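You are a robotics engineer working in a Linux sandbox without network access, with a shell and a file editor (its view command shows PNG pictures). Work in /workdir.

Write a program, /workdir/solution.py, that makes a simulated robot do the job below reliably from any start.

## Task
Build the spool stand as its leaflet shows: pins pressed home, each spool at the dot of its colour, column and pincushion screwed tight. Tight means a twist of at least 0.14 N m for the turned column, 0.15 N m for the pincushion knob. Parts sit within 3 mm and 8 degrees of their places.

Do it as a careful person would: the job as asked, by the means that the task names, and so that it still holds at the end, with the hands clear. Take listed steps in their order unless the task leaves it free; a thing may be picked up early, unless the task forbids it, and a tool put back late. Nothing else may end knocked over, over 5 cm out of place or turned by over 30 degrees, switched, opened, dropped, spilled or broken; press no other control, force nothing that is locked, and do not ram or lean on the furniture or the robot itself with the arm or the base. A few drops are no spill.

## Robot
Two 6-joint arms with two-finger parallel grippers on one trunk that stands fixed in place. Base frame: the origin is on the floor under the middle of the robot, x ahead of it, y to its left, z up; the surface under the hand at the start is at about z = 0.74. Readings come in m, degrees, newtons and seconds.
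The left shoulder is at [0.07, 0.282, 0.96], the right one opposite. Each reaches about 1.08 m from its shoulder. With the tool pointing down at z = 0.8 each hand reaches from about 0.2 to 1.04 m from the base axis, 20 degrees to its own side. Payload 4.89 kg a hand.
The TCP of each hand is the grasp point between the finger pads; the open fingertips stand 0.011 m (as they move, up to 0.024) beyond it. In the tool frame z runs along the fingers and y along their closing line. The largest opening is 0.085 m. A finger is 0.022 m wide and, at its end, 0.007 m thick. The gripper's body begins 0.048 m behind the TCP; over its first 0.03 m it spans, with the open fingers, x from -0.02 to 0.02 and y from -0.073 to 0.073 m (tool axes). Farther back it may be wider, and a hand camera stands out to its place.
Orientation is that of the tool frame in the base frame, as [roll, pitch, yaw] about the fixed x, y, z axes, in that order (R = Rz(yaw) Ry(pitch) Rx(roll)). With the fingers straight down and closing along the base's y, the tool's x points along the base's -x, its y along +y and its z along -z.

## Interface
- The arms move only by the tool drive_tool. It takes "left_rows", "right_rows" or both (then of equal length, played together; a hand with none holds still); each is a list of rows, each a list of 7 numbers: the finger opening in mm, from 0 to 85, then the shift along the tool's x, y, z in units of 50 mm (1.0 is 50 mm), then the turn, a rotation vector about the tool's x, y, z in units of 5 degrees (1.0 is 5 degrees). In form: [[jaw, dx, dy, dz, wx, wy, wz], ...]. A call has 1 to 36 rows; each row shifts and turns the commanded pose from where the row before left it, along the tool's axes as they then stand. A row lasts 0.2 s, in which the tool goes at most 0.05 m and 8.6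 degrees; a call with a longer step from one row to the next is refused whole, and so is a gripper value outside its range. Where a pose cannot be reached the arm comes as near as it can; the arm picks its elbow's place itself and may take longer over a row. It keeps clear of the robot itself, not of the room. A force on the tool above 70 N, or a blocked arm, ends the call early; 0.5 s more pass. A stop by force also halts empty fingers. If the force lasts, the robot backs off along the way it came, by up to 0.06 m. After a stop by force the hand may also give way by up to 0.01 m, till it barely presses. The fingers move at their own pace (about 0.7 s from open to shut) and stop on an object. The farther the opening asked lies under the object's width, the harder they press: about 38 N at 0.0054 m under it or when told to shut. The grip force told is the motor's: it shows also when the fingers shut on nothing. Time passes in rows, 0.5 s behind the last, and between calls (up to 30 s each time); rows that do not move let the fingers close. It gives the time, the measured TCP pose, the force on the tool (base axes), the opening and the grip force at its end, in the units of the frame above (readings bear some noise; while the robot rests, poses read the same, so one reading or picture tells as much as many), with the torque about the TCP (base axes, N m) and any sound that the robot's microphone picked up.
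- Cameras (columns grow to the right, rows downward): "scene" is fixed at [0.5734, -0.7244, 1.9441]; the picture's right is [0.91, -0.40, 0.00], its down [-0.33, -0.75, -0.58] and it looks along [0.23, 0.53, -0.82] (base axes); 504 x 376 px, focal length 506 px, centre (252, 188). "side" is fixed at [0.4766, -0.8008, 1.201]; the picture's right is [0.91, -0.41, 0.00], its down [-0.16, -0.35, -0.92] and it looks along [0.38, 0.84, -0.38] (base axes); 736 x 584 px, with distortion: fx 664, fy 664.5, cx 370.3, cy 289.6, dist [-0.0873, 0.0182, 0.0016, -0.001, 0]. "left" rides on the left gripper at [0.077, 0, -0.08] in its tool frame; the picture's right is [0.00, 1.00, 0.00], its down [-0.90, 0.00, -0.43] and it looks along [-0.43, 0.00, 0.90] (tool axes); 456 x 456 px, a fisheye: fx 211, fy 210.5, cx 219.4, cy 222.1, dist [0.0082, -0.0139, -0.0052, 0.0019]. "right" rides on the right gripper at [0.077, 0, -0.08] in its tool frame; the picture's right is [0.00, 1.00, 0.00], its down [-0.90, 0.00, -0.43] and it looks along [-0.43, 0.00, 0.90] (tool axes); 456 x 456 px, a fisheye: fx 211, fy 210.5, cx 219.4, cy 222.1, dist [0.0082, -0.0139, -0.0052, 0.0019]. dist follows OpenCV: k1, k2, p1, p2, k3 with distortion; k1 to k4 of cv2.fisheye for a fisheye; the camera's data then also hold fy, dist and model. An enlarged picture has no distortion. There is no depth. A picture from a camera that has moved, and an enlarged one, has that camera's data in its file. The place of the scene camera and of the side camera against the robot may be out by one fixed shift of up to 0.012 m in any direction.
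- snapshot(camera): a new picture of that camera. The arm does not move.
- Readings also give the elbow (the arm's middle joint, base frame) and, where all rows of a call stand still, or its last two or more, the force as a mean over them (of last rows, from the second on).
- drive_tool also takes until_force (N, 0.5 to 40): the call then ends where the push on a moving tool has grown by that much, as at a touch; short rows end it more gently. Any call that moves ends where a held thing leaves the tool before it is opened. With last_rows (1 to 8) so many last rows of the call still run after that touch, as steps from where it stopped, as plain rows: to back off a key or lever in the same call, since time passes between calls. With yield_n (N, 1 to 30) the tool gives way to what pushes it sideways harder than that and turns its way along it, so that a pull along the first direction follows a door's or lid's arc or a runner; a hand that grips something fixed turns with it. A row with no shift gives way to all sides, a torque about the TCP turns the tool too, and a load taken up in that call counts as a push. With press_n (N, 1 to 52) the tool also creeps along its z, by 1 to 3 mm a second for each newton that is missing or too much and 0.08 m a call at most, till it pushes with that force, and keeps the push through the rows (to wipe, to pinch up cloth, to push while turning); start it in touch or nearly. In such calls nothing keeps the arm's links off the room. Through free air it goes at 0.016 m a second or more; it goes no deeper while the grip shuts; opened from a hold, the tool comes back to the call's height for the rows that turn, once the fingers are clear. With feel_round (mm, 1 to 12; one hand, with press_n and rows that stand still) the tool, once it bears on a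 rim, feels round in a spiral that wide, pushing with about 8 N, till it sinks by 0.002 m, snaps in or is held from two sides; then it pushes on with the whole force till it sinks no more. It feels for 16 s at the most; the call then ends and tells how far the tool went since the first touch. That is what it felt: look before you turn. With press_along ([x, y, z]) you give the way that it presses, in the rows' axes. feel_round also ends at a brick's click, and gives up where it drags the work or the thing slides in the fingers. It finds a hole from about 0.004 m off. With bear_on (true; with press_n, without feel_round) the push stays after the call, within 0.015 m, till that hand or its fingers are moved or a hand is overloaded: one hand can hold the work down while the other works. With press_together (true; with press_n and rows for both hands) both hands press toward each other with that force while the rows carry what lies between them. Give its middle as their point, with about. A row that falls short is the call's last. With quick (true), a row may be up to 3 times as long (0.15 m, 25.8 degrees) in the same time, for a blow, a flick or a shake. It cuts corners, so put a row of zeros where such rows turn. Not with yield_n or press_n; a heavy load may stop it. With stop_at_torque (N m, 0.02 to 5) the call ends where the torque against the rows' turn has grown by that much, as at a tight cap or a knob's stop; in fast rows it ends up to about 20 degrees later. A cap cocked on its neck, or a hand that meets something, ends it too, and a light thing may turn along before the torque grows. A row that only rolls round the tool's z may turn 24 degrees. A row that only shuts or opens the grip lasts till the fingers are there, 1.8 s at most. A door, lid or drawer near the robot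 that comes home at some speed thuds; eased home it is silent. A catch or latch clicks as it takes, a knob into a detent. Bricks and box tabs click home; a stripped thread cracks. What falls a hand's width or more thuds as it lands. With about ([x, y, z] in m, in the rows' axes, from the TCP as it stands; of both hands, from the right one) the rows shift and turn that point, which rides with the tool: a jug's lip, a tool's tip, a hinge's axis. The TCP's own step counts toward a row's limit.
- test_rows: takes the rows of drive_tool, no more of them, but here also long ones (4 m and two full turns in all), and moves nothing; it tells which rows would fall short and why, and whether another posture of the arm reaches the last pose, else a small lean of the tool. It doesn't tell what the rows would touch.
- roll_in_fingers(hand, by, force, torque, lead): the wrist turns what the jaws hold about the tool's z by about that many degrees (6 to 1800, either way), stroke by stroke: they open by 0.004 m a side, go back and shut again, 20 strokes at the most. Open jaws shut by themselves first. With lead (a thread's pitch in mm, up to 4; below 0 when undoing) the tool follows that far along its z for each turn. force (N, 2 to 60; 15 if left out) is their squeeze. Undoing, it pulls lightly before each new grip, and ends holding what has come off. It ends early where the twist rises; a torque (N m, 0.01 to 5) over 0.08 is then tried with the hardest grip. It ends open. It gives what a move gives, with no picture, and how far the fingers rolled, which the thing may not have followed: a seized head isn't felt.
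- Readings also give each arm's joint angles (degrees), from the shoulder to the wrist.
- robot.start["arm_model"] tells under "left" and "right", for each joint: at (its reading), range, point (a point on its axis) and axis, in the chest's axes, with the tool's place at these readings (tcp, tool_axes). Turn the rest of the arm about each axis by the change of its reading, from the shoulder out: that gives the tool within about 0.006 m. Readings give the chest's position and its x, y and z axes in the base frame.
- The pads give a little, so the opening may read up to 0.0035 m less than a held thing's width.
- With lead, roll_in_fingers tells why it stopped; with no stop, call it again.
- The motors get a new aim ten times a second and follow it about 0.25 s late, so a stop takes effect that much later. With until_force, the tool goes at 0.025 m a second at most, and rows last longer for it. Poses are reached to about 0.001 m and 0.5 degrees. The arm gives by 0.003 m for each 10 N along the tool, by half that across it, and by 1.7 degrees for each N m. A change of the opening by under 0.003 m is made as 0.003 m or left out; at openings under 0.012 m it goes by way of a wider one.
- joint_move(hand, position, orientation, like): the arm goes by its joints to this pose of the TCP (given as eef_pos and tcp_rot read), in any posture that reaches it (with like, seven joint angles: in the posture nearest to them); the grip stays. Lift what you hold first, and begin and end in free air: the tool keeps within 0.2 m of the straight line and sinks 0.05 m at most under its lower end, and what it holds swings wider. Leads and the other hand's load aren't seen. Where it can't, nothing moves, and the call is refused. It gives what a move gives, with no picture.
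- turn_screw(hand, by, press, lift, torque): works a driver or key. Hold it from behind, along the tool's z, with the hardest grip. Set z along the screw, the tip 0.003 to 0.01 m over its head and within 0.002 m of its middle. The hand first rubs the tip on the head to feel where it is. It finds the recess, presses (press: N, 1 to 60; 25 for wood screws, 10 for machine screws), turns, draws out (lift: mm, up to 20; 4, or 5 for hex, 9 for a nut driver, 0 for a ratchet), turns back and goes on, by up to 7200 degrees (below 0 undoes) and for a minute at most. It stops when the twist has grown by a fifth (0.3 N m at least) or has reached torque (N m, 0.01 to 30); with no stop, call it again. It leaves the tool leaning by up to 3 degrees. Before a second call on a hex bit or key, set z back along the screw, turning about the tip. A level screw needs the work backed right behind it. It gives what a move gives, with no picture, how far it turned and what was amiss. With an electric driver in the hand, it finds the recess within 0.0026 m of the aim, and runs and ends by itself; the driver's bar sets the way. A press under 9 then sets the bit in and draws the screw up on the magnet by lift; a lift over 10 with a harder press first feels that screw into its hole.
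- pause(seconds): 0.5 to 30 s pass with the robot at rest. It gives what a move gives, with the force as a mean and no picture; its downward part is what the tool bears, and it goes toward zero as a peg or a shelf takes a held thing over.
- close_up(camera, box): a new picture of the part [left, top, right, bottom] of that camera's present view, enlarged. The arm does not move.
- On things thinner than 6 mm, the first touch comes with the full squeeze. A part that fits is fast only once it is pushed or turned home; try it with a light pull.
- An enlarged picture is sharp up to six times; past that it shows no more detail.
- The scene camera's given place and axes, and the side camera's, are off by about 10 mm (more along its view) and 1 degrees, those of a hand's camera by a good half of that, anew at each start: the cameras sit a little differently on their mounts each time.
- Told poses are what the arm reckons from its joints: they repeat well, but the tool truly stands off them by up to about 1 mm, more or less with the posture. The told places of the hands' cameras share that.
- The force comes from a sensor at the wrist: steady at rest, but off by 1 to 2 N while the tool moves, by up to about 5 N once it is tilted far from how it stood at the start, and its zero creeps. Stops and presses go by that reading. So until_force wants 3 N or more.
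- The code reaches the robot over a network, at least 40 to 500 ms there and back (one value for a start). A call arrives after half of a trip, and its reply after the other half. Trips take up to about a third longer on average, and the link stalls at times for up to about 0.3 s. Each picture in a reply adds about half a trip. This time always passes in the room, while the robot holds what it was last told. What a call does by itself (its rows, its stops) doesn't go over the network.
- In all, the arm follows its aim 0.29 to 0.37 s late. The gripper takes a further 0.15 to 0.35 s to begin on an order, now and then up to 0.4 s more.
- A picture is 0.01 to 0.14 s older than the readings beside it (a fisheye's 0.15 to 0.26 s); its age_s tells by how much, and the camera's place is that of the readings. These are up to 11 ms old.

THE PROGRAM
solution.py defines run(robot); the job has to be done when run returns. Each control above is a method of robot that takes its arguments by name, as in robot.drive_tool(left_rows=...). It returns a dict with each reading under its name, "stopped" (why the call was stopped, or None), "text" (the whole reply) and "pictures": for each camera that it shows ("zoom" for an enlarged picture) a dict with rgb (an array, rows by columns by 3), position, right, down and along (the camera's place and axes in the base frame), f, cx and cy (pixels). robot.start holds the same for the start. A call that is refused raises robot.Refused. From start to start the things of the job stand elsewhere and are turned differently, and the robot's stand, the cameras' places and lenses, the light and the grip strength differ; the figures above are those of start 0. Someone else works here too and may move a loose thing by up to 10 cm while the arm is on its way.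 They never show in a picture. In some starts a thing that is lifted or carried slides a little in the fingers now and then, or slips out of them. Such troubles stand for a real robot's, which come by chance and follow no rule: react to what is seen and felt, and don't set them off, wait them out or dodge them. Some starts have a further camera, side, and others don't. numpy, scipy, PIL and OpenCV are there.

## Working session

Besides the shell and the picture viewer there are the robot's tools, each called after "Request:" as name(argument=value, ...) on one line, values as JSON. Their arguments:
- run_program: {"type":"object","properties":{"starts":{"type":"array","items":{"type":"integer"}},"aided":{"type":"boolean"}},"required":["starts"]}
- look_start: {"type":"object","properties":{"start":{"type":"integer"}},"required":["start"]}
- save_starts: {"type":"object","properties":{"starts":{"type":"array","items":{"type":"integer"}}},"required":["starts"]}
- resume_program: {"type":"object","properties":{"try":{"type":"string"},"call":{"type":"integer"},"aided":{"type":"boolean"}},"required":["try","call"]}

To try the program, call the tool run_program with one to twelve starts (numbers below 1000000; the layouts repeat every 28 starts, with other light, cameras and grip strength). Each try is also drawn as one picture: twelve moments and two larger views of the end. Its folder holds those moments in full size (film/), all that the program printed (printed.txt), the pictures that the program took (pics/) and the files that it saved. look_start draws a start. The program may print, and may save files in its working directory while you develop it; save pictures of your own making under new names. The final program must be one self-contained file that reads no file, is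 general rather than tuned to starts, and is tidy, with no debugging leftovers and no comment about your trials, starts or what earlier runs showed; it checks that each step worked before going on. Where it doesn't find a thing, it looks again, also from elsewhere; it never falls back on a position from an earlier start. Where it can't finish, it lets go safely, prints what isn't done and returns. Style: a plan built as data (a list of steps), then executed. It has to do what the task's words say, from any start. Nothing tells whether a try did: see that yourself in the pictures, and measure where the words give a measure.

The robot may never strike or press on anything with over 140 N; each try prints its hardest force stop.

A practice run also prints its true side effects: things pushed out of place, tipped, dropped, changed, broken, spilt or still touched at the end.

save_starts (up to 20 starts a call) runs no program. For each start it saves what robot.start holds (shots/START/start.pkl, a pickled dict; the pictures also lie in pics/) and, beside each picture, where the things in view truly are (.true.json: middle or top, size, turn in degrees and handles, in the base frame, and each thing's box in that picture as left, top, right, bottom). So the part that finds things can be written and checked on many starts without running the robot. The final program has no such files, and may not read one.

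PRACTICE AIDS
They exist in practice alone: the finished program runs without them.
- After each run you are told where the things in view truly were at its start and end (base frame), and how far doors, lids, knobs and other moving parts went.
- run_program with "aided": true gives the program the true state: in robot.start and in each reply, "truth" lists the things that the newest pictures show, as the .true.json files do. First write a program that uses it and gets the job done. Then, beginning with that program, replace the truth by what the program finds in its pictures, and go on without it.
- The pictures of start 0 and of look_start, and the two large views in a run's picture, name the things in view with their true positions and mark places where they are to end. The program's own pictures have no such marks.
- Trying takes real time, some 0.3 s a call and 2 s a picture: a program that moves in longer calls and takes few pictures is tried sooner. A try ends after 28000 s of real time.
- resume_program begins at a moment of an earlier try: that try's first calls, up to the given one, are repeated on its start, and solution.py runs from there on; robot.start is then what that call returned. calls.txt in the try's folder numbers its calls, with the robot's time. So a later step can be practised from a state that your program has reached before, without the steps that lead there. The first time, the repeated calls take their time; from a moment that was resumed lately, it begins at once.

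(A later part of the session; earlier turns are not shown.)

```bash
cd /workdir; cat src/p1_geometry.py
```

```text
"""Builds the spool stand of the leaflet.

Every part is a solid model that is fitted to the edges in the hand cameras' pictures: on the
table before it is taken, in the fingers before it is put in, and in its place afterwards.
Lengths are in metres and angles in radians, except in the tables of shapes (mm) and where a
name says otherwise. A pose is a 4 x 4 matrix; a part's origin is the middle of its foot.
"""
import itertools
import math
from dataclasses import dataclass, replace

import cv2
import numpy as np
from scipy.optimize import least_squares
from scipy.spatial import cKDTree
from scipy.spatial.transform import Rotation

MM = 0.001
DEG = math.pi / 180
UP = np.array([0.0, 0.0, 1.0])
TABLE = 0.74


class Trouble(Exception):
    """An attempt did not work; it may be tried again after a fresh look."""


# ---------------------------------------------------------------- poses

def shift(x=0.0, y=0.0, z=0.0):
    pose = np.eye(4)
    pose[:3, 3] = x, y, z
    return pose


def turn(x=0.0, y=0.0, z=0.0):
    pose = np.eye(4)
    pose[:3, :3] = cv2.Rodrigues(np.array([x, y, z], float))[0]
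    return pose


def frame(axes, origin):
    pose = shift(*origin)
    pose[:3, :3] = axes
    return pose


def inverse(pose):
    return frame(pose[:3, :3].T, -pose[:3, :3].T @ pose[:3, 3])


def carry(pose, points):
    return np.asarray(points) @ pose[:3, :3].T + pose[:3, 3]


def rotation_between(a, b):
    """The rotation vector from pose a to pose b, in a's axes."""
    return Rotation.from_matrix(a[:3, :3].T @ b[:3, :3]).as_rotvec()


def distance(a, b):
    return float(np.linalg.norm(a[:3, 3] - b[:3, 3]))


def blend(a, b, share):
    pose = a @ turn(*(share * rotation_between(a, b)))
    pose[:3, 3] = a[:3, 3] + share * (b[:3, 3] - a[:3, 3])
    return pose


def raised(pose, height):
    return shift(z=height) @ pose


def heading(vector):
    return math.atan2(vector[1], vector[0])


def wrapped(angle):
    return (angle + math.pi) % (2 * math.pi) - math.pi


def unit(vectors):
    return vectors / (np.linalg.norm(vectors, axis=-1, keepdims=True) + 1e-12)


def circle(count):
    angles = (np.arange(count) + 0.5) * 2 * math.pi / count
    return np.stack([np.cos(angles), np.sin(angles), 0 * angles], axis=1)


def hand_axes(azimuth, tilt):
    """Tool axes with the camera toward the azimuth; a tilt above zero raises the camera."""
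    return turn(z=azimuth) @ turn(y=-tilt) @ turn(x=math.pi)


# ---------------------------------------------------------------- the arms

SHOULDER = np.array([0.06, 0.42, 0.96])
UPPER_ARM, FOREARM, WRIST_ASIDE, WRIST_AHEAD, WRIST_TO_TCP = 0.425, 0.392, 0.134, 0.100, 0.242


def shoulder(side):
    return SHOULDER * [1, side, 1]


def arm_plane(pan):
    return np.array([math.cos(pan), math.sin(pan), 0.0]), np.array([-math.sin(pan), math.cos(pan), 0.0])


def elbow_angles(out, up):
    """The upper arm's and the forearm's angles from upright that reach so far out and up."""
    bend = math.acos(min(1.0, (out ** 2 + up ** 2 - UPPER_ARM ** 2 - FOREARM ** 2) / (2 * UPPER_ARM * FOREARM)))
    upper = math.atan2(out, up) - math.atan2(FOREARM * math.sin(bend), UPPER_ARM + FOREARM * math.cos(bend))
    return upper, upper + bend


def arm_span(joints):
    """How far out and up the upper arm and the forearm reach together."""
    return [UPPER_ARM, FOREARM] @ np.column_stack([np.sin(joints[1:3]), np.cos(joints[1:3])])


def posture(side, tool):
    """The joints for a pose: pan, upper arm, forearm and wrist link from upright, sideways lean and roll."""
    x, y, z = tool[:3, :3].T
    wrist = tool[:3, 3] - WRIST_TO_TCP * z - shoulder(side)
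    pan = heading(wrist) + side * math.asin(min(1.0, WRIST_ASIDE / math.hypot(wrist[0], wrist[1])))
    ahead, across = arm_plane(pan)
    pitch = math.atan2(z @ ahead, -z[2])
    link = ahead * math.cos(pitch) + UP * math.sin(pitch)
    knuckle = wrist - WRIST_AHEAD * link
    return np.array([pan, *elbow_angles(knuckle @ ahead, knuckle[2]), pitch,
                     math.asin(np.clip(z @ across, -1, 1)), math.atan2(y @ -link, x @ -link)])


def joints_for(side, tool, spare=5 * MM):
    """The posture for a pose, or None where the arm has not so much reach to spare."""
    joints = posture(side, tool)
    fore, pitch, lean, roll = joints[2:] / DEG
    span = arm_span(joints)
    fits = (span[0] > 0.12 and 0.3 < np.linalg.norm(span) < UPPER_ARM + FOREARM - spare - 0.01 * MM
            and abs(lean) < 62 and abs(pitch) < 80 and abs(roll) < 176 - spare / MM and fore + pitch > 40)
    return joints if fits else None


def lifted(joints, height):
    """The posture with the tool so much higher; at full stretch the tool also comes nearer."""
    span = arm_span(joints)
    longest, up = max(np.linalg.norm(span), UPPER_ARM + FOREARM - 5 * MM), span[1] + height
    out = min(span[0], math.sqrt(max(longest ** 2 - up ** 2, 0.0)))
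    return np.array([joints[0], *elbow_angles(out, up), *joints[3:]])


def arm_at(side, joints):
    """The tool's pose, and the arm's links as (start, end, radius)."""
    pan, upper, fore, pitch, lean, roll = joints
    ahead, across = arm_plane(pan)
    inward = -side * across
    elbow = shoulder(side) + UPPER_ARM * (ahead * math.sin(upper) + UP * math.cos(upper))
    knuckle = elbow + FOREARM * (ahead * math.sin(fore) + UP * math.cos(fore))
    link = ahead * math.cos(pitch) + UP * math.sin(pitch)
    wrist = knuckle + WRIST_ASIDE * inward + WRIST_AHEAD * link
    z = math.cos(lean) * (ahead * math.sin(pitch) - UP * math.cos(pitch)) + math.sin(lean) * across
    axes = np.column_stack([-link, np.cross(link, z), z])
    tool = frame(axes, wrist + WRIST_TO_TCP * z) @ turn(z=-roll)
    links = [(shoulder(side) + 0.138 * inward, elbow + 0.138 * inward, 0.07),
             (elbow, knuckle, 0.055),
             (knuckle - 0.02 * inward, knuckle + WRIST_ASIDE * inward, 0.05),
             (wrist - (WRIST_AHEAD + 0.02) * link, wrist, 0.05),
             (wrist - 0.02 * z, wrist + 0.085 * z, 0.047)]
    return tool, links


# ---------------------------------------------------------------- the gripper

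PAD_HALF_WIDTH = 11 * MM
WIDEST = 85 * MM


def fingertip(gap):
    """How far the fingertips stand beyond the TCP at this opening."""
    return 24.2 * MM - 57.15 * MM + math.sqrt((57.15 * MM) ** 2 - (gap / 2 - 5.3 * MM) ** 2)


def gripper_boxes(gap):
    """The gripper as boxes in the tool frame: (box, low or high corner, xyz)."""
    y, tip = gap / 2 / MM, fingertip(gap) / MM
    finger = [((-11, y, tip - 38), (11, y + 7, tip)),
              ((-8, y + 7, tip - 40), (8, y + 13, tip - 6)),
              ((-20, y, -50), (20, y + 22, tip - 38)),
              ((-15, y + 20, -50), (15, y + 31, tip - 44))]
    other = [((a[0], -b[1], a[2]), (b[0], -a[1], b[2])) for a, b in finger]
    wide = max(58, y + 31)
    body = [((-20, -wide, -100), (20, wide, -48)),
            ((-37, -37, -160), (37, 37, -99)),
            ((-55, -18, -126), (-20, 18, -83)),
            ((30, -8, -130), (72, 8, -98)),
            ((64, -15, -118), (102, 15, -78))]
    return np.array(finger + other + body) * MM


# ---------------------------------------------------------------- solids

class Turned:
    """A solid of revolution about z.

    outline holds (z, radius, colour from there up); rings are the circles (z, radius) that
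    show as edges; bore holds (z, radius) of a hole; face is the colour of the top.
    """

    def __init__(self, outline, rings, bore=((0, 0),), face=None, place=np.eye(4)):
        self.z, self.r = np.array([row[:2] for row in outline], float).T * MM
        self.colours = [row[2] if len(row) > 2 else None for row in outline]
        facets = np.vstack([[0, -1], np.column_stack([np.diff(self.z), -np.diff(self.r)]), [0, 1]])
        self.creases = [(z * MM, r * MM, None) for z, r in rings] + [
            (z, r, facets[k:k + 2]) for k, (z, r) in enumerate(zip(self.z, self.r))
            if all(math.dist(ring, (z / MM, r / MM)) > 0.6 for ring in rings)]
        self.bore = np.array(bore, float).T * MM
        self.face, self.place = face, place
        self.middle = np.array([0, 0, (self.z[0] + self.z[-1]) / 2])
        self.radius = math.hypot(self.r.max(), (self.z[-1] - self.z[0]) / 2)

    def holds(self, points, skin=0.25 * MM):
        r, z = np.hypot(points[..., 0], points[..., 1]), points[..., 2]
        hole = np.interp(z, *self.bore)
        return ((z > self.z[0] + skin) & (z < self.z[-1] - skin)
                & (r < np.interp(z, self.z, self.r) - skin) & ((r > hole + skin) | (hole == 0)))

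    def edges(self, eye):
        """Points on the rings and on the silhouette as seen from the eye, with their tangents."""
        points, tangents = [np.zeros((0, 3))], [np.zeros((0, 3))]
        for z, r, facets in self.creases:
            spokes = circle(int(np.clip(r / MM * 4, 16, 80)))
            if facets is not None:
                facing = np.column_stack([spokes @ eye - r, np.full(len(spokes), eye[2] - z)]) @ facets.T
                spokes = spokes[facing[:, 0] * facing[:, 1] < 0]
            points.append(spokes * r + UP * z)
            tangents.append(np.cross(UP, spokes))
        for z0, z1, r0, r1 in zip(self.z, self.z[1:], self.r, self.r[1:]):
            if z1 - z0 < 0.5 * MM:
                continue
            count = int(np.clip((z1 - z0) / (0.8 * MM), 1, 30))
            z = z0 + (np.arange(count) + 0.5) / count * (z1 - z0)
            r, slope = np.interp(z, self.z, self.r), (r1 - r0) / (z1 - z0)
            grazing = (r + slope * (eye[2] - z)) / max(math.hypot(eye[0], eye[1]), 1e-6)
            z, r, grazing = (a[np.abs(grazing) < 1] for a in (z, r, grazing))
            for sign in (1, -1):
                angle = heading(eye) + sign * np.arccos(grazing)
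                spokes = np.stack([np.cos(angle), np.sin(angle), 0 * angle], axis=1)
                points.append(spokes * r[:, None] + UP * z[:, None])
                tangents.append(unit(np.cross(spokes - UP * slope, eye - points[-1])))
        return np.concatenate(points), np.concatenate(tangents)

    def surface(self, step):
        """Patches of the surface as (points, normals, colour)."""
        profile = list(zip(self.z, self.r)) + [(self.z[-1], self.bore[1, -1])]
        for (z0, r0), (z1, r1), colour in zip(profile, profile[1:], self.colours[:-1] + [self.face]):
            length = math.hypot(z1 - z0, r1 - r0)
            count = max(1, round(length / step))
            for share in (np.arange(count) + 0.5) / count if length > 0 else ():
                r = r0 + share * (r1 - r0)
                spokes = circle(max(8, int(2 * math.pi * r / step)))
                yield (spokes * r + UP * (z0 + share * (z1 - z0)),
                       (spokes * (z1 - z0) + UP * (r0 - r1)) / length, colour)

    def corners(self, step):
        return np.concatenate([circle(max(8, int(2 * math.pi * r / step))) * r + UP * z
                               for z, r in zip(self.z, self.r)])


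class Block:
    """A box between two corners, in the frame place."""

    def __init__(self, low, high, colour=None, place=np.eye(4)):
        self.low, self.high = np.array(low) * MM, np.array(high) * MM
        self.colour, self.place = colour, place
        self.middle = (self.low + self.high) / 2
        self.radius = np.linalg.norm(self.high - self.low) / 2

    def holds(self, points, skin=0.25 * MM):
        return ((points > self.low + skin) & (points < self.high - skin)).all(axis=-1)

    def lattice(self, step, flat):
        """Points all over the box, with each axis in flat held at its two ends."""
        ticks = [np.array([a, b]) if axis in flat else
                 a + (b - a) * (np.arange(n := max(1, round((b - a) / step))) + 0.5) / n
                 for axis, (a, b) in enumerate(zip(self.low, self.high))]
        return np.stack(np.meshgrid(*ticks), axis=-1).reshape(-1, 3)

    def edges(self, eye):
        lines = [self.lattice(self.radius / 25, {0, 1, 2} - {axis}) for axis in range(3)]
        return np.concatenate(lines), np.repeat(np.eye(3), [len(line) for line in lines], axis=0)

    def surface(self, step):
        for axis in range(3):
            points = self.lattice(step, {axis})
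            yield points, np.sign(points - self.middle) * np.eye(3)[axis], self.colour

    def corners(self, step):
        return np.concatenate([self.lattice(step, {0, 1, 2} - {axis}) for axis in range(3)])


class Shape:
    """The solids of one kind of thing.

    standing, lying and inverted are the headings in which it is looked for; a keyed shape is round
    but for its marks; bulk is a solid that counts for collisions but is not looked at. Turned end for
    end about the height waist, a shape looks much the same, but for the tip that stands out of its trunk.
    """

    def __init__(self, solids, standing=(0,), lying=(), inverted=(), keyed=False, bulk=(), waist=None):
        self.solids, self.keyed, self.bulk, self.waist = solids, keyed, solids + list(bulk), waist
        self.middle = carry(solids[0].place, solids[0].middle)
        step = min(15 * MM, 4 * MM + max(solid.radius for solid in self.bulk) / 22)
        self.cloud = np.concatenate([carry(solid.place, points) for solid in self.bulk for points in
                                     [solid.corners(step)] + [patch[0] for patch in solid.surface(step)]])
        self.height = self.cloud[:, 2].max()
        self.radius = np.hypot(self.cloud[:, 0], self.cloud[:, 1]).max()
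        self.extent = np.linalg.norm(self.cloud - self.middle, axis=1).max()
        self.grain = np.clip(self.extent / 28, 0.7 * MM, 3.5 * MM)
        shoulder_height = 2 * waist if waist else self.height / MM
        self.trunk = [Turned([(0, self.radius / MM), (shoulder_height, self.radius / MM)], [])]
        self.tip = np.outer(np.arange(shoulder_height + 5, self.height / MM - 14, 2), UP) * MM
        on_its_side = shift(z=self.radius) @ turn(y=math.pi / 2) @ shift(*-self.middle)
        on_its_head = shift(z=self.height) @ turn(x=math.pi)
        self.rests = [[turn(z=degrees * DEG) @ pose for degrees in headings] for pose, headings in
                      ((shift(*-self.middle[:2]), standing), (on_its_side, lying), (on_its_head, inverted)) if headings]
        patches = [(carry(solid.place, points), normals @ solid.place[:3, :3].T, colour)
                   for solid in solids for points, normals, colour in solid.surface(solid.radius / 6) if colour]
        self.paint = {colour: tuple(np.concatenate([patch[k] for patch in patches if patch[2] == colour])
                                    for k in (0, 1))
                      for colour in dict.fromkeys(patch[2] for patch in patches)}

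    def readings(self, pose):
        """A pose, and the one that may be mistaken for it."""
        if self.waist is None or abs(pose[2, 2]) > 0.7:
            return [pose]
        return [pose, pose @ shift(z=2 * self.waist * MM) @ turn(x=math.pi)]


def around(radius, degrees, height=0.0):
    return turn(z=degrees * DEG) @ shift(radius * MM, 0, height * MM)


def reel(colour, radius, core, flange, height, bore, face):
    return Shape([Turned(
        [(0, radius), (flange, radius), (flange + 0.01, core, colour), (height - flange - 0.01, core),
         (height - flange, radius), (height, radius)],
        [(0, radius), (flange + 0.1, core), (height - flange, radius), (height, radius), (height, bore + 1),
         (height - 1, bore)],
        bore=[(0, bore + 1), (1, bore), (height - 1, bore), (height, bore + 1)], face=face)], lying=range(0, 180, 20))


# The x axis of the base points at its red dot, that of the deck at its thimble post.
DOT_DEGREES = {"red": 0, "yellow": 72, "green": 144, "blue": 216, "pink": 288}

BASE = Shape(
    [Turned([(0, 83.3, "walnut"), (22.4, 83.3), (24, 82)], [(0.5, 83.3), (22.4, 83.3)], face="walnut"),
     Turned([(24, 3.95), (36, 3.95), (37, 3)], [(37, 3)])]
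    + [Turned([(24, 5.25), (24.1, 5.25)], [(24.1, 5.25)], face=colour, place=around(75.9, degrees))
       for colour, degrees in DOT_DEGREES.items()], keyed=True)
COLUMN = Shape([Turned(
    [(0, 15.8, "cherry"), (16, 15.8), (20, 12.9, "cherry"), (104, 12.9), (108, 15.8, "cherry"), (115.5, 15.8),
     (115.51, 5.9, "cherry"), (139.5, 5.9), (140.5, 4.9), (140.51, 3.85), (151.2, 3.85), (152, 3)],
    [(0, 15.8), (115.5, 15.8), (139.5, 5.9), (140.52, 3.85), (152, 3)])], lying=range(0, 360, 12), waist=57.75)
PIN = Shape([Turned([(0, 2), (1, 2.95, "brass"), (69, 2.95, "gold"), (70, 2)], [(1, 2.95), (0, 2), (69, 2.95), (70, 2)],
                    face="gold")], lying=range(0, 180, 6))
DECK = Shape(
    [Turned([(0, 57.8), (5.8, 57.8), (7.8, 55.8, "maple"), (7.81, 15), (25.8, 15)],
            [(5.8, 57.8), (7.8, 55.8), (7.9, 15), (25.8, 15), (25.8, 6.3)], bore=[(0, 6.3)], face="maple"),
     Turned([(7.8, 6, "cherry"), (22, 6), (23.7, 4.5)], [(7.9, 6), (23.7, 4.5)], face="cherry", place=around(43, 0))]
    + [Turned([(7.8, 2.5), (20, 2.5), (22.8, 1.1)], [(7.9, 2.5), (22.8, 1.1)], place=around(43, degrees))
       for degrees in (120, 240)], keyed=True)
KNOB = Shape([Turned(
    [(0, 14), (4.7, 14, "cherry"), (4.71, 23.85), (17.8, 23.85)]
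    + [(17.81 + 19.7 * math.sin(a * DEG), 23.3 * math.cos(a * DEG), "crimson") for a in range(0, 90, 5)],
    [(0, 4), (4.71, 23.85), (17.8, 23.85)])], lying=range(0, 360, 20), inverted=(0,))
SPOOLS = {colour: reel(colour, 15.95, 14.65, 4.1, 49.6, 3.5, "white") for colour in DOT_DEGREES}
BOBBIN = reel("purple", 10.3, 9.55, 0.9, 11.5, 3.05, None)
THIMBLE = Shape([Turned([(0, 9.95), (3.5, 9.25, "steel"), (18.8, 8.4, "steel"), (22.3, 5.95)],
                        [(0, 9.95), (0, 7), (22.3, 5.95)], face="steel")], lying=range(0, 360, 20), inverted=(0,))
RACK = Shape([Block((-22, -105, 0), (22, 105, 26), "slate")], standing=range(0, 180, 9))
RACK_SLOTS = [shift(0, y * MM, 6 * MM) for y in (-80, -40, 0, 40, 80)]
LEANING = turn(y=30 * DEG)
LEAFLET = Shape(
    [Turned([(0, 34.5), (0.3, 34.5)], [(0.3, 34.5), (0.3, 23)], bore=[(0, 23)], face="walnut",
            place=LEANING @ shift(0, -136 * MM, 48 * MM) @ turn(y=-90 * DEG)),
     Block((0, -212.5, 0), (1, 212.5, 98), "white", LEANING)],
    standing=range(-30, 31, 4), bulk=[Block((0, -212.5, 98), (3, 212.5, 303), None, LEANING)])


class Thing:
    """Something on the table, in a hand or in the stand.

    seat is its pose on its host, or in the room if it has none, and None till it has been seen.
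    A thing that is fast is pressed or screwed home; one that is upset may lie on its side.
    """

    def __init__(self, name, shape):
        self.name, self.shape = name, shape
        self.host, self.seat, self.fast, self.upset = None, None, False, False

    @property
    def pose(self):
        if self.host is None:
            return self.seat
        return None if self.host.pose is None else self.host.pose @ self.seat

    @property
    def middle(self):
        return carry(self.pose, self.shape.middle)

    @property
    def loose(self):
        return self.host is None or isinstance(self.host, Thing) and self.host.shape is RACK

    @property
    def rests(self):
        """The ways in which it may rest on a flat top."""
        return self.shape.rests[self.shape is PIN:] if self.upset else self.shape.rests[:1]

    def put(self, pose, host=None):
        self.host, self.seat = host, pose if host is None else inverse(host.pose) @ pose

    def lose(self):
        self.host, self.seat, self.fast, self.upset = None, None, False, True

    def rides_on(self, other):
        return self.host is other or isinstance(self.host, Thing) and self.host.rides_on(other)

    def has_heading(self, pose):
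        return self.shape.keyed or len(self.shape.rests[0]) > 1 or abs(pose[2, 2]) < 0.7
```

```bash
cd /workdir; cat src/p2_vision.py
```

```text
# ---------------------------------------------------------------- pictures

# Each colour against the table's: its hue (degrees), its saturation and the logarithm of its brightness.
COLOURS = {
    "red": (11, 0.56, -1.0), "yellow": (50, 0.38, -0.4), "green": (101, 0.22, -0.85), "blue": (-140, 0.31, -0.68),
    "pink": (-23, 0.1, -0.22), "purple": (-92, 0.11, -0.9), "crimson": (-2, 0.3, -0.95), "brass": (44, 0.41, -1.5),
    "gold": (44, 0.47, -0.85), "cherry": (33, 0.38, -0.8), "maple": (40, 0.18, -0.4), "walnut": (24, 0.24, -1.08),
    "slate": (-146, 0.065, -0.95), "white": (-135, 0.043, 0.17), "steel": (0, 0.0, -0.1)}
DIRECTIONS = 8
BLIND = np.float32(0.3)
RAY_SHARES = np.linspace(0.02, 1, 40) ** 1.6


def camera_pose(picture):
    axes = np.column_stack([picture["right"], picture["down"], picture["along"]])
    return frame(Rotation.from_matrix(axes).as_matrix(), picture["position"])


def stitched(tiles, f=800.0):
    """One picture out of enlarged pictures that were taken from the same place."""
    windows = np.array([(np.array([[0, 0], tile["rgb"].shape[1::-1]]) - [tile["cx"], tile["cy"]]) / tile["f"]
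                        for tile in tiles])
    centre = -windows[:, 0].min(axis=0) * f
    size = tuple(int(value) for value in windows[:, 1].max(axis=0) * f + centre)
    total = 0
    for tile, window in zip(tiles, windows):
        ramps = [np.minimum(np.arange(n), np.arange(n)[::-1]) for n in tile["rgb"].shape[:2]]
        weight = np.outer(*ramps)[..., None].astype(np.float32)
        scale = f / tile["f"]
        warp = np.column_stack([np.eye(2) * scale, window[0] * f + centre + (scale - 1) / 2])
        total = total + cv2.warpAffine(np.dstack([tile["rgb"] * weight, weight]), warp, size)
    rgb = (total[..., :3] / np.maximum(total[..., 3:], 0.01)).round().astype(np.uint8)
    return dict(tiles[0], rgb=rgb, blank=total[..., 3] == 0, f=f, cx=centre[0], cy=centre[1])


def bodies_of(solids, pose):
    return [(solid, pose @ solid.place) for solid in solids]


def bulk_of(things):
    return [body for thing in things for body in bodies_of(thing.shape.bulk, thing.pose)]


def unhidden(eye, points, bodies):
    """Which of the points lie behind none of the bodies."""
    rays = unit(eye - points)
    seen = np.ones(len(points), bool)
    for solid, pose in bodies:
        offsets = carry(pose, solid.middle) - points
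        along = (offsets * rays).sum(axis=1)
        half = np.sqrt(np.maximum(solid.radius ** 2 - (offsets ** 2).sum(axis=1) + along ** 2, 0))
        near = seen & (half > 0) & (along + half > 0)
        if near.any():
            first = np.maximum(along - half, 0)[near, None]
            steps = first + ((along + half)[near, None] - first) * RAY_SHARES
            samples = points[near, None] + rays[near, None] * steps[..., None]
            seen[near] = ~solid.holds(carry(inverse(pose), samples)).any(axis=1)
    return seen


class View:
    """An enlarged picture of a hand camera, with the fingers as they stood in it."""

    def __init__(self, picture, hand):
        self.hand, self.rgb, self.f = hand, picture["rgb"].astype(np.float32), picture["f"]
        self.centre = np.array([picture["cx"], picture["cy"]]) - 0.5
        self.size = np.array(self.rgb.shape[1::-1])
        self.told = raised(hand.pose, -hand.height_error) @ hand.mount
        self.fingers = [(Block(low / MM - 1, high / MM + 1), hand.pose) for low, high in gripper_boxes(hand.gap)[:9]]
        self.filled = cv2.dilate(np.float32(picture.get("blank", np.zeros(self.size[::-1]))), np.ones((9, 9))) == 0
        self.smooth = cv2.GaussianBlur(self.rgb, (0, 0), 1.0)

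    @property
    def pose(self):
        return raised(self.told, self.hand.height_error) @ self.hand.lens_error

    @property
    def eye(self):
        return self.pose[:3, 3]

    def project(self, points, pose=None):
        local = carry(inverse(self.pose if pose is None else pose), points)
        return local[..., :2] / np.maximum(local[..., 2:], MM) * self.f + self.centre

    def on_level(self, pixel, height):
        """Where the ray through a pixel comes to this height."""
        pose = self.pose
        ray = pose[:3, :3] @ np.append((pixel - self.centre) / self.f, 1)
        return pose[:3, 3] + ray * (height - pose[2, 3]) / ray[2]

    def pixel_size(self, point):
        return carry(inverse(self.pose), point)[2] / self.f

    def within(self, points):
        pixels = self.project(points)
        inside = ((pixels > 3) & (pixels < self.size - 4)).all(axis=1)
        inside[inside] = self.filled[tuple(pixels[inside].astype(int).T[::-1])]
        return inside

    def median(self, points):
        """The middling colour at these points."""
        return np.median(self.smooth[tuple(self.project(points[self.within(points)]).astype(int).T[::-1])], axis=0)

    def outline(self, bodies, screens=()):
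        """Points on the bodies' edges that neither they nor the screens hide, with their normals in the picture."""
        edges = [(pose, *solid.edges(carry(inverse(pose), self.eye))) for solid, pose in bodies]
        points = np.concatenate([carry(pose, points) for pose, points, _ in edges])
        tangents = np.concatenate([tangents @ pose[:3, :3].T for pose, _, tangents in edges])
        seen = unhidden(self.eye, points, [*bodies, *screens])
        points, tangents = points[seen], tangents[seen]
        along = unit(self.project(points + 0.1 * MM * tangents) - self.project(points))
        return points, along[:, ::-1] * [-1, 1]

    def painted(self, shape, pose):
        """For each colour of the shape, the points of it that face the camera."""
        patches = {}
        for colour, (points, normals) in shape.paint.items():
            points = carry(pose, points)
            points = points[((normals @ pose[:3, :3].T) * unit(self.eye - points)).sum(axis=1) > 0.17]
            points = points[::len(points) // 60 + 1]
            points = points[unhidden(self.eye, points, bodies_of(shape.solids, pose))]
            if len(points) > 3:
                patches[colour] = points
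        return patches

    def nearest_edges(self, pixels, normals, reach):
        """How far along each normal the nearest clear edge lies, and its contrast to a pixel."""
        steps = np.arange(-reach, reach + 0.01, 0.25)
        profiles = 0
        for aside in (-2, 0, 2):
            places = (pixels + aside * normals[:, ::-1] * [1, -1])[:, None] + normals[:, None] * steps[:, None]
            profiles = profiles + cv2.remap(self.smooth, places.astype(np.float32), None, cv2.INTER_CUBIC) / 3
        slopes = cv2.GaussianBlur(np.linalg.norm(np.gradient(profiles, 0.25, axis=1), axis=2), (7, 1), 1.5)
        peaks = np.zeros_like(slopes)
        peaks[:, 1:-1] = slopes[:, 1:-1] * ((slopes[:, 1:-1] >= slopes[:, 2:]) & (slopes[:, 1:-1] > slopes[:, :-2]))
        best = np.argmax(np.sqrt(peaks) * np.exp(-0.5 * (steps / (0.6 * reach)) ** 2), axis=1)
        return steps[best], peaks[np.arange(len(best)), best]

    def covered(self, things):
        """A mask of the pixels that tell nothing new: off the picture, on a finger or on one of the things."""
        mask = (~self.filled).astype(np.uint8)
        for solid, pose in self.fingers + bulk_of(things):
            points = carry(pose, solid.corners(solid.radius / 3))
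            if carry(inverse(self.pose), points)[:, 2].min() > 10 * MM:
                cv2.fillConvexPoly(mask, cv2.convexHull(self.project(points).round().astype(np.int32)), 1)
        return cv2.dilate(mask, np.ones((7, 7)), borderType=cv2.BORDER_CONSTANT, borderValue=1)


def edge_maps(rgb):
    """For each direction, how clear and sharp an edge lies across it at each pixel."""
    light = cv2.GaussianBlur(np.log(rgb + 25), (0, 0), 0.9)
    dx, dy = cv2.Sobel(light, -1, 1, 0) / 8, cv2.Sobel(light, -1, 0, 1) / 8
    xx, xy, yy = (dx * dx).mean(axis=2), (dx * dy).mean(axis=2), (dy * dy).mean(axis=2)
    energy = xx + yy + 1e-9
    steep = np.sqrt(energy)
    crest = np.maximum(steep - 0.8 * cv2.GaussianBlur(steep, (0, 0), 2.5), 0) ** 2
    clear = crest / (crest + 0.004 ** 2)
    return [clear * np.square(np.square((c * c * xx + 2 * c * s * xy + s * s * yy) / energy))
            for c, s in ((math.cos(a), math.sin(a)) for a in np.arange(DIRECTIONS) * math.pi / DIRECTIONS)]


def directions_of(normals):
    """The edge map that each normal belongs to, and weights by which the rarer directions count for more."""
    directions = np.round(np.arctan2(normals[:, 1], normals[:, 0]) / math.pi * DIRECTIONS).astype(int) % DIRECTIONS
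    weights = np.bincount(directions)[directions] ** -0.5
    return directions, weights / weights.sum()


def likeness(relative, colour):
    """How near each pixel, taken against the table's colour, is to the colour of that name."""
    hue, saturation, light = COLOURS[colour]
    total = relative.sum(axis=-1) + 1e-3
    phases = np.array([0, 120, 240], np.float32) * DEG - hue * DEG
    apart = (((relative @ np.cos(phases) / total - saturation) / (0.02 + 0.3 * saturation)) ** 2
             + (relative @ np.sin(phases) / total / (0.022 + 0.07 * saturation)) ** 2)
    return np.exp(-0.5 * (apart + ((np.log(total / 3) - light) / (0.25 + 0.3 * abs(light))) ** 2))


def match(view, covered, shape, poses, reach, grain):
    """Slides a shape over a view, in poses that share their middle; returns the best (score, pose)."""
    middle = carry(poses[0], shape.middle)
    size = view.pixel_size(middle)
    if size <= 0 or (np.abs(view.project(middle) - view.size / 2) > view.size / 2 + reach / size).any():
        return 0.0, poses[0]
    scale = max(1.0, grain / size)
    slack = math.ceil(reach / size / scale)
    half = slack + math.ceil(1.7 * shape.extent / size / scale)
    full = round((2 * half + 1) * scale)
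    corner = (view.project(middle) - full / 2).round()
    rgb, blind = (cv2.resize(cv2.warpAffine(image, np.column_stack([np.eye(2), -corner]), (full, full),
                                            borderMode=cv2.BORDER_REPLICATE),
                             (2 * half + 1,) * 2, interpolation=cv2.INTER_AREA) for image in (view.rgb, covered))
    tints = {colour: np.where(blind, BLIND, likeness(rgb / view.hand.table_colour, colour)) for colour in shape.paint}
    chief = next(iter(view.painted(shape, poses[0]) or shape.paint))
    if reach > 35 * MM and cv2.blur(tints[chief], (3, 3)).max() < 0.5:
        return 0.0, poses[0]
    edges = [np.where(blind, BLIND, layer) for layer in edge_maps(rgb)]

    def cells(points):
        pixels = (view.project(points) - corner + 0.5) * (2 * half + 1) / full
        return np.clip(pixels.astype(int), slack, 2 * half - slack)

    def slid(layers, places, weights):
        return sum(float(weight) * layer[y - slack:y + slack + 1, x - slack:x + slack + 1]
                   for layer, (x, y), weight in zip(layers, places, weights))

    best = 0.0, poses[0]
    for pose in poses:
        points, normals = view.outline(bodies_of(shape.solids, pose))
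        if len(points) == 0:
            continue
        spaced = np.unique(cells(points) // 2, axis=0, return_index=True)[1]
        directions, weights = directions_of(normals[spaced])
        scores = slid([edges[k] for k in directions], cells(points[spaced]), weights)
        patches = [slid(itertools.repeat(tints[colour]), cells(spots), itertools.repeat(1 / len(spots)))
                   for colour, spots in view.painted(shape, pose).items()]
        if patches:
            scores = scores ** 0.6 * (patches[0] * np.mean(patches, axis=0)) ** 0.2
        if scores.max() > best[0]:
            offset = (np.array(np.unravel_index(scores.argmax(), scores.shape))[::-1] - slack) * scale
            best = float(scores.max()), shift(*(view.on_level(view.project(middle) + offset, middle[2]) - middle)) @ pose
    return best


def likeliest(view, bodies, others, turns, shifts, odds):
    """The small motion that lays the bodies' outline best on the edges of a view.

    It is one of the turns and then one of the shifts; odds holds the logarithm of each pair's chance.
    """
    scale = max(1.0, 0.55 * MM / view.pixel_size(carry(bodies[0][1], bodies[0][0].middle)))
    layers = np.array(edge_maps(cv2.resize(view.rgb, None, fx=1 / scale, fy=1 / scale, interpolation=cv2.INTER_AREA)))
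    scores = np.array(odds)
    for row, turned in zip(scores, turns):
        points, normals = view.outline([(solid, turned @ pose) for solid, pose in bodies], others + view.fingers)
        points, normals = points[view.within(points)], normals[view.within(points)]
        if len(points) >= 12:
            spaced = np.unique(view.project(points) // (3 * scale), axis=0, return_index=True)[1]
            cells = ((view.project(points[spaced] + shifts[:, None]) + 0.5) / scale).astype(int)
            cells = cells.clip(0, np.array(layers.shape[:0:-1]) - 1)
            directions, weights = directions_of(normals[spaced])
            row += 40 * layers[directions, cells[..., 1], cells[..., 0]] @ weights
    best_turn, best_shift = np.unravel_index(scores.argmax(), scores.shape)
    return shift(*shifts[best_shift]) @ turns[best_turn]


def log_chances(angles, offsets, angle_spread, offset_spreads):
    """For each pair of an angle and an offset, the logarithm of its chance by the normal law."""
    return -0.5 * np.add.outer((angles / angle_spread) ** 2, ((offsets / offset_spreads) ** 2).sum(axis=1))


def refine(view, bodies, others, pivot, spread, reach=6.0):
    """Fits bodies that move as one to the edges of a view.

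    spread tells how far they may shift along and turn about the pivot's axes. Returns the motion
    and the share of their outline that then lies on an edge.
    """
    def motion(change):
        return pivot @ shift(*(change * spread)[:3]) @ turn(*(change * spread)[3:]) @ inverse(pivot)

    change, share = np.zeros(6), 0.0
    noise = max(0.5, 0.12 * MM / view.pixel_size(bodies[0][1][:3, 3]))
    for span in np.geomspace(reach, 2.0 + noise, 6).tolist() + [2.0 + noise] * 2:
        moved = motion(change)
        points, normals = view.outline([(solid, moved @ pose) for solid, pose in bodies])
        seen = view.within(points) & unhidden(view.eye, points, others + view.fingers)
        if seen.sum() < max(12, 0.04 * len(seen)):
            return np.eye(4), 0.0
        points, normals, pixels = points[seen], normals[seen], view.project(points[seen])
        offsets, contrast = view.nearest_edges(pixels, normals, span)
        slopes = np.column_stack([
            ((view.project(carry(motion(change + nudge) @ inverse(moved), points)) - pixels) * normals).sum(axis=1)
            for nudge in 0.01 * np.eye(6)]) / 0.01
        step, trust = np.zeros(6), directions_of(normals)[1] * contrast / (contrast + 4) * 40 / noise ** 2
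        for _ in range(5):
            weighted = slopes.T * trust / (1 + ((offsets - slopes @ step) / (span / 3)) ** 2)
            step = np.linalg.solve(weighted @ slopes + np.eye(6), weighted @ offsets - change)
        change = change + step
        share = float(np.mean((np.abs(offsets) < 2 * noise) & (contrast > 1.2)))
    return motion(change), share


ON_TABLE = np.array([5 * MM, 5 * MM, 0.5 * MM, 0, 0, 5 * DEG])
# The scores at which a finding counts, and the share of an outline that has to lie on edges.
SURE, LIKELY, FITS = 0.48, 0.38, 0.45


def best_of(findings):
    return max(findings, key=lambda finding: finding[0], default=(0.0, None))


def tip_shows(view, shape, pose):
    """How plainly the thin end of a shape shows where this pose puts it."""
    tip = carry(pose, shape.tip)
    tip = tip[view.within(tip) & unhidden(view.eye, tip, view.fingers + bodies_of(shape.trunk, pose))]
    return likeness(view.median(tip) / view.hand.table_colour, next(iter(shape.paint))) if len(tip) > 2 else BLIND


def settle(view, covered, thing, pose, reach, others):
    """The exact place of a thing on a level top, near a rough one and whichever way round: (score, pose)."""
    shape, found = thing.shape, []
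    for reading in shape.readings(pose):
        _, pose = match(view, covered, shape, [reading], reach, shape.grain)
        if shape.keyed:
            turns = [pose @ turn(z=degrees * DEG) for degrees in range(0, 360, 5)]
            _, pose = match(view, covered, shape, turns, 1.5 * shape.grain, 1.2 * MM)
        middle = carry(pose, shape.middle)
        spread = ON_TABLE if thing.has_heading(pose) else ON_TABLE * [1, 1, 1, 0, 0, 0]
        pose = refine(view, bodies_of(shape.solids, pose), bulk_of(others), shift(*middle), spread,
                      max(5.0, 2.5 * shape.grain / view.pixel_size(middle)))[0] @ pose
        score, _ = match(view, covered, shape, [pose], 0.0, shape.grain / 1.5)
        found.append((score + 0.5 * tip_shows(view, shape, pose), score, pose))
    return best_of(found)[1:]


def search(views, thing, others, spots, reach):
    """Looks for a thing in each way of resting round each of the spots; yields the likelier (score, pose).

    A place that a second view bears out scores higher.
    """
    shape, masks, rough = thing.shape, {view: view.covered(others) for view in views}, []
    for view, rest, spot in itertools.product(views, thing.rests, spots):
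        score, pose = match(view, masks[view], shape, [shift(*spot) @ pose for pose in rest], reach, 1.3 * shape.grain)
        if score > BLIND + 0.01:
            rough.append((score, pose, view))
    for _, pose, view in sorted(rough, key=lambda entry: -entry[0])[:5 * len(thing.rests) + 1]:
        score, pose = settle(view, masks[view], thing, pose, 10 * MM + shape.grain, others)
        backing = [match(second, masks[second], shape, [pose], 20 * MM, shape.grain)[0]
                   for second in views if second is not view]
        yield (score + max([0.7 * score] + backing)) / 1.7, pose


def base_in(view, base):
    """The base's pose as a camera that is not yet calibrated sees it, or None."""
    covered, pose = view.covered([]), base.pose
    for reach in (35 * MM, 8 * MM):
        sight = unit(carry(pose, BASE.middle) - view.eye)
        _, pose = best_of(match(view, covered, BASE, [shift(*depth * MM * sight) @ pose], reach, 2 * MM)
                          for depth in range(-36, 37, 6))
    score, pose = settle(view, covered, base, pose, 3 * MM, [])
    motion, share = refine(view, bodies_of(BASE.solids, pose), [], pose, np.array([6 * MM] * 3 + [2 * DEG] * 3))
    return motion @ pose if min(score, share) > SURE else None
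```

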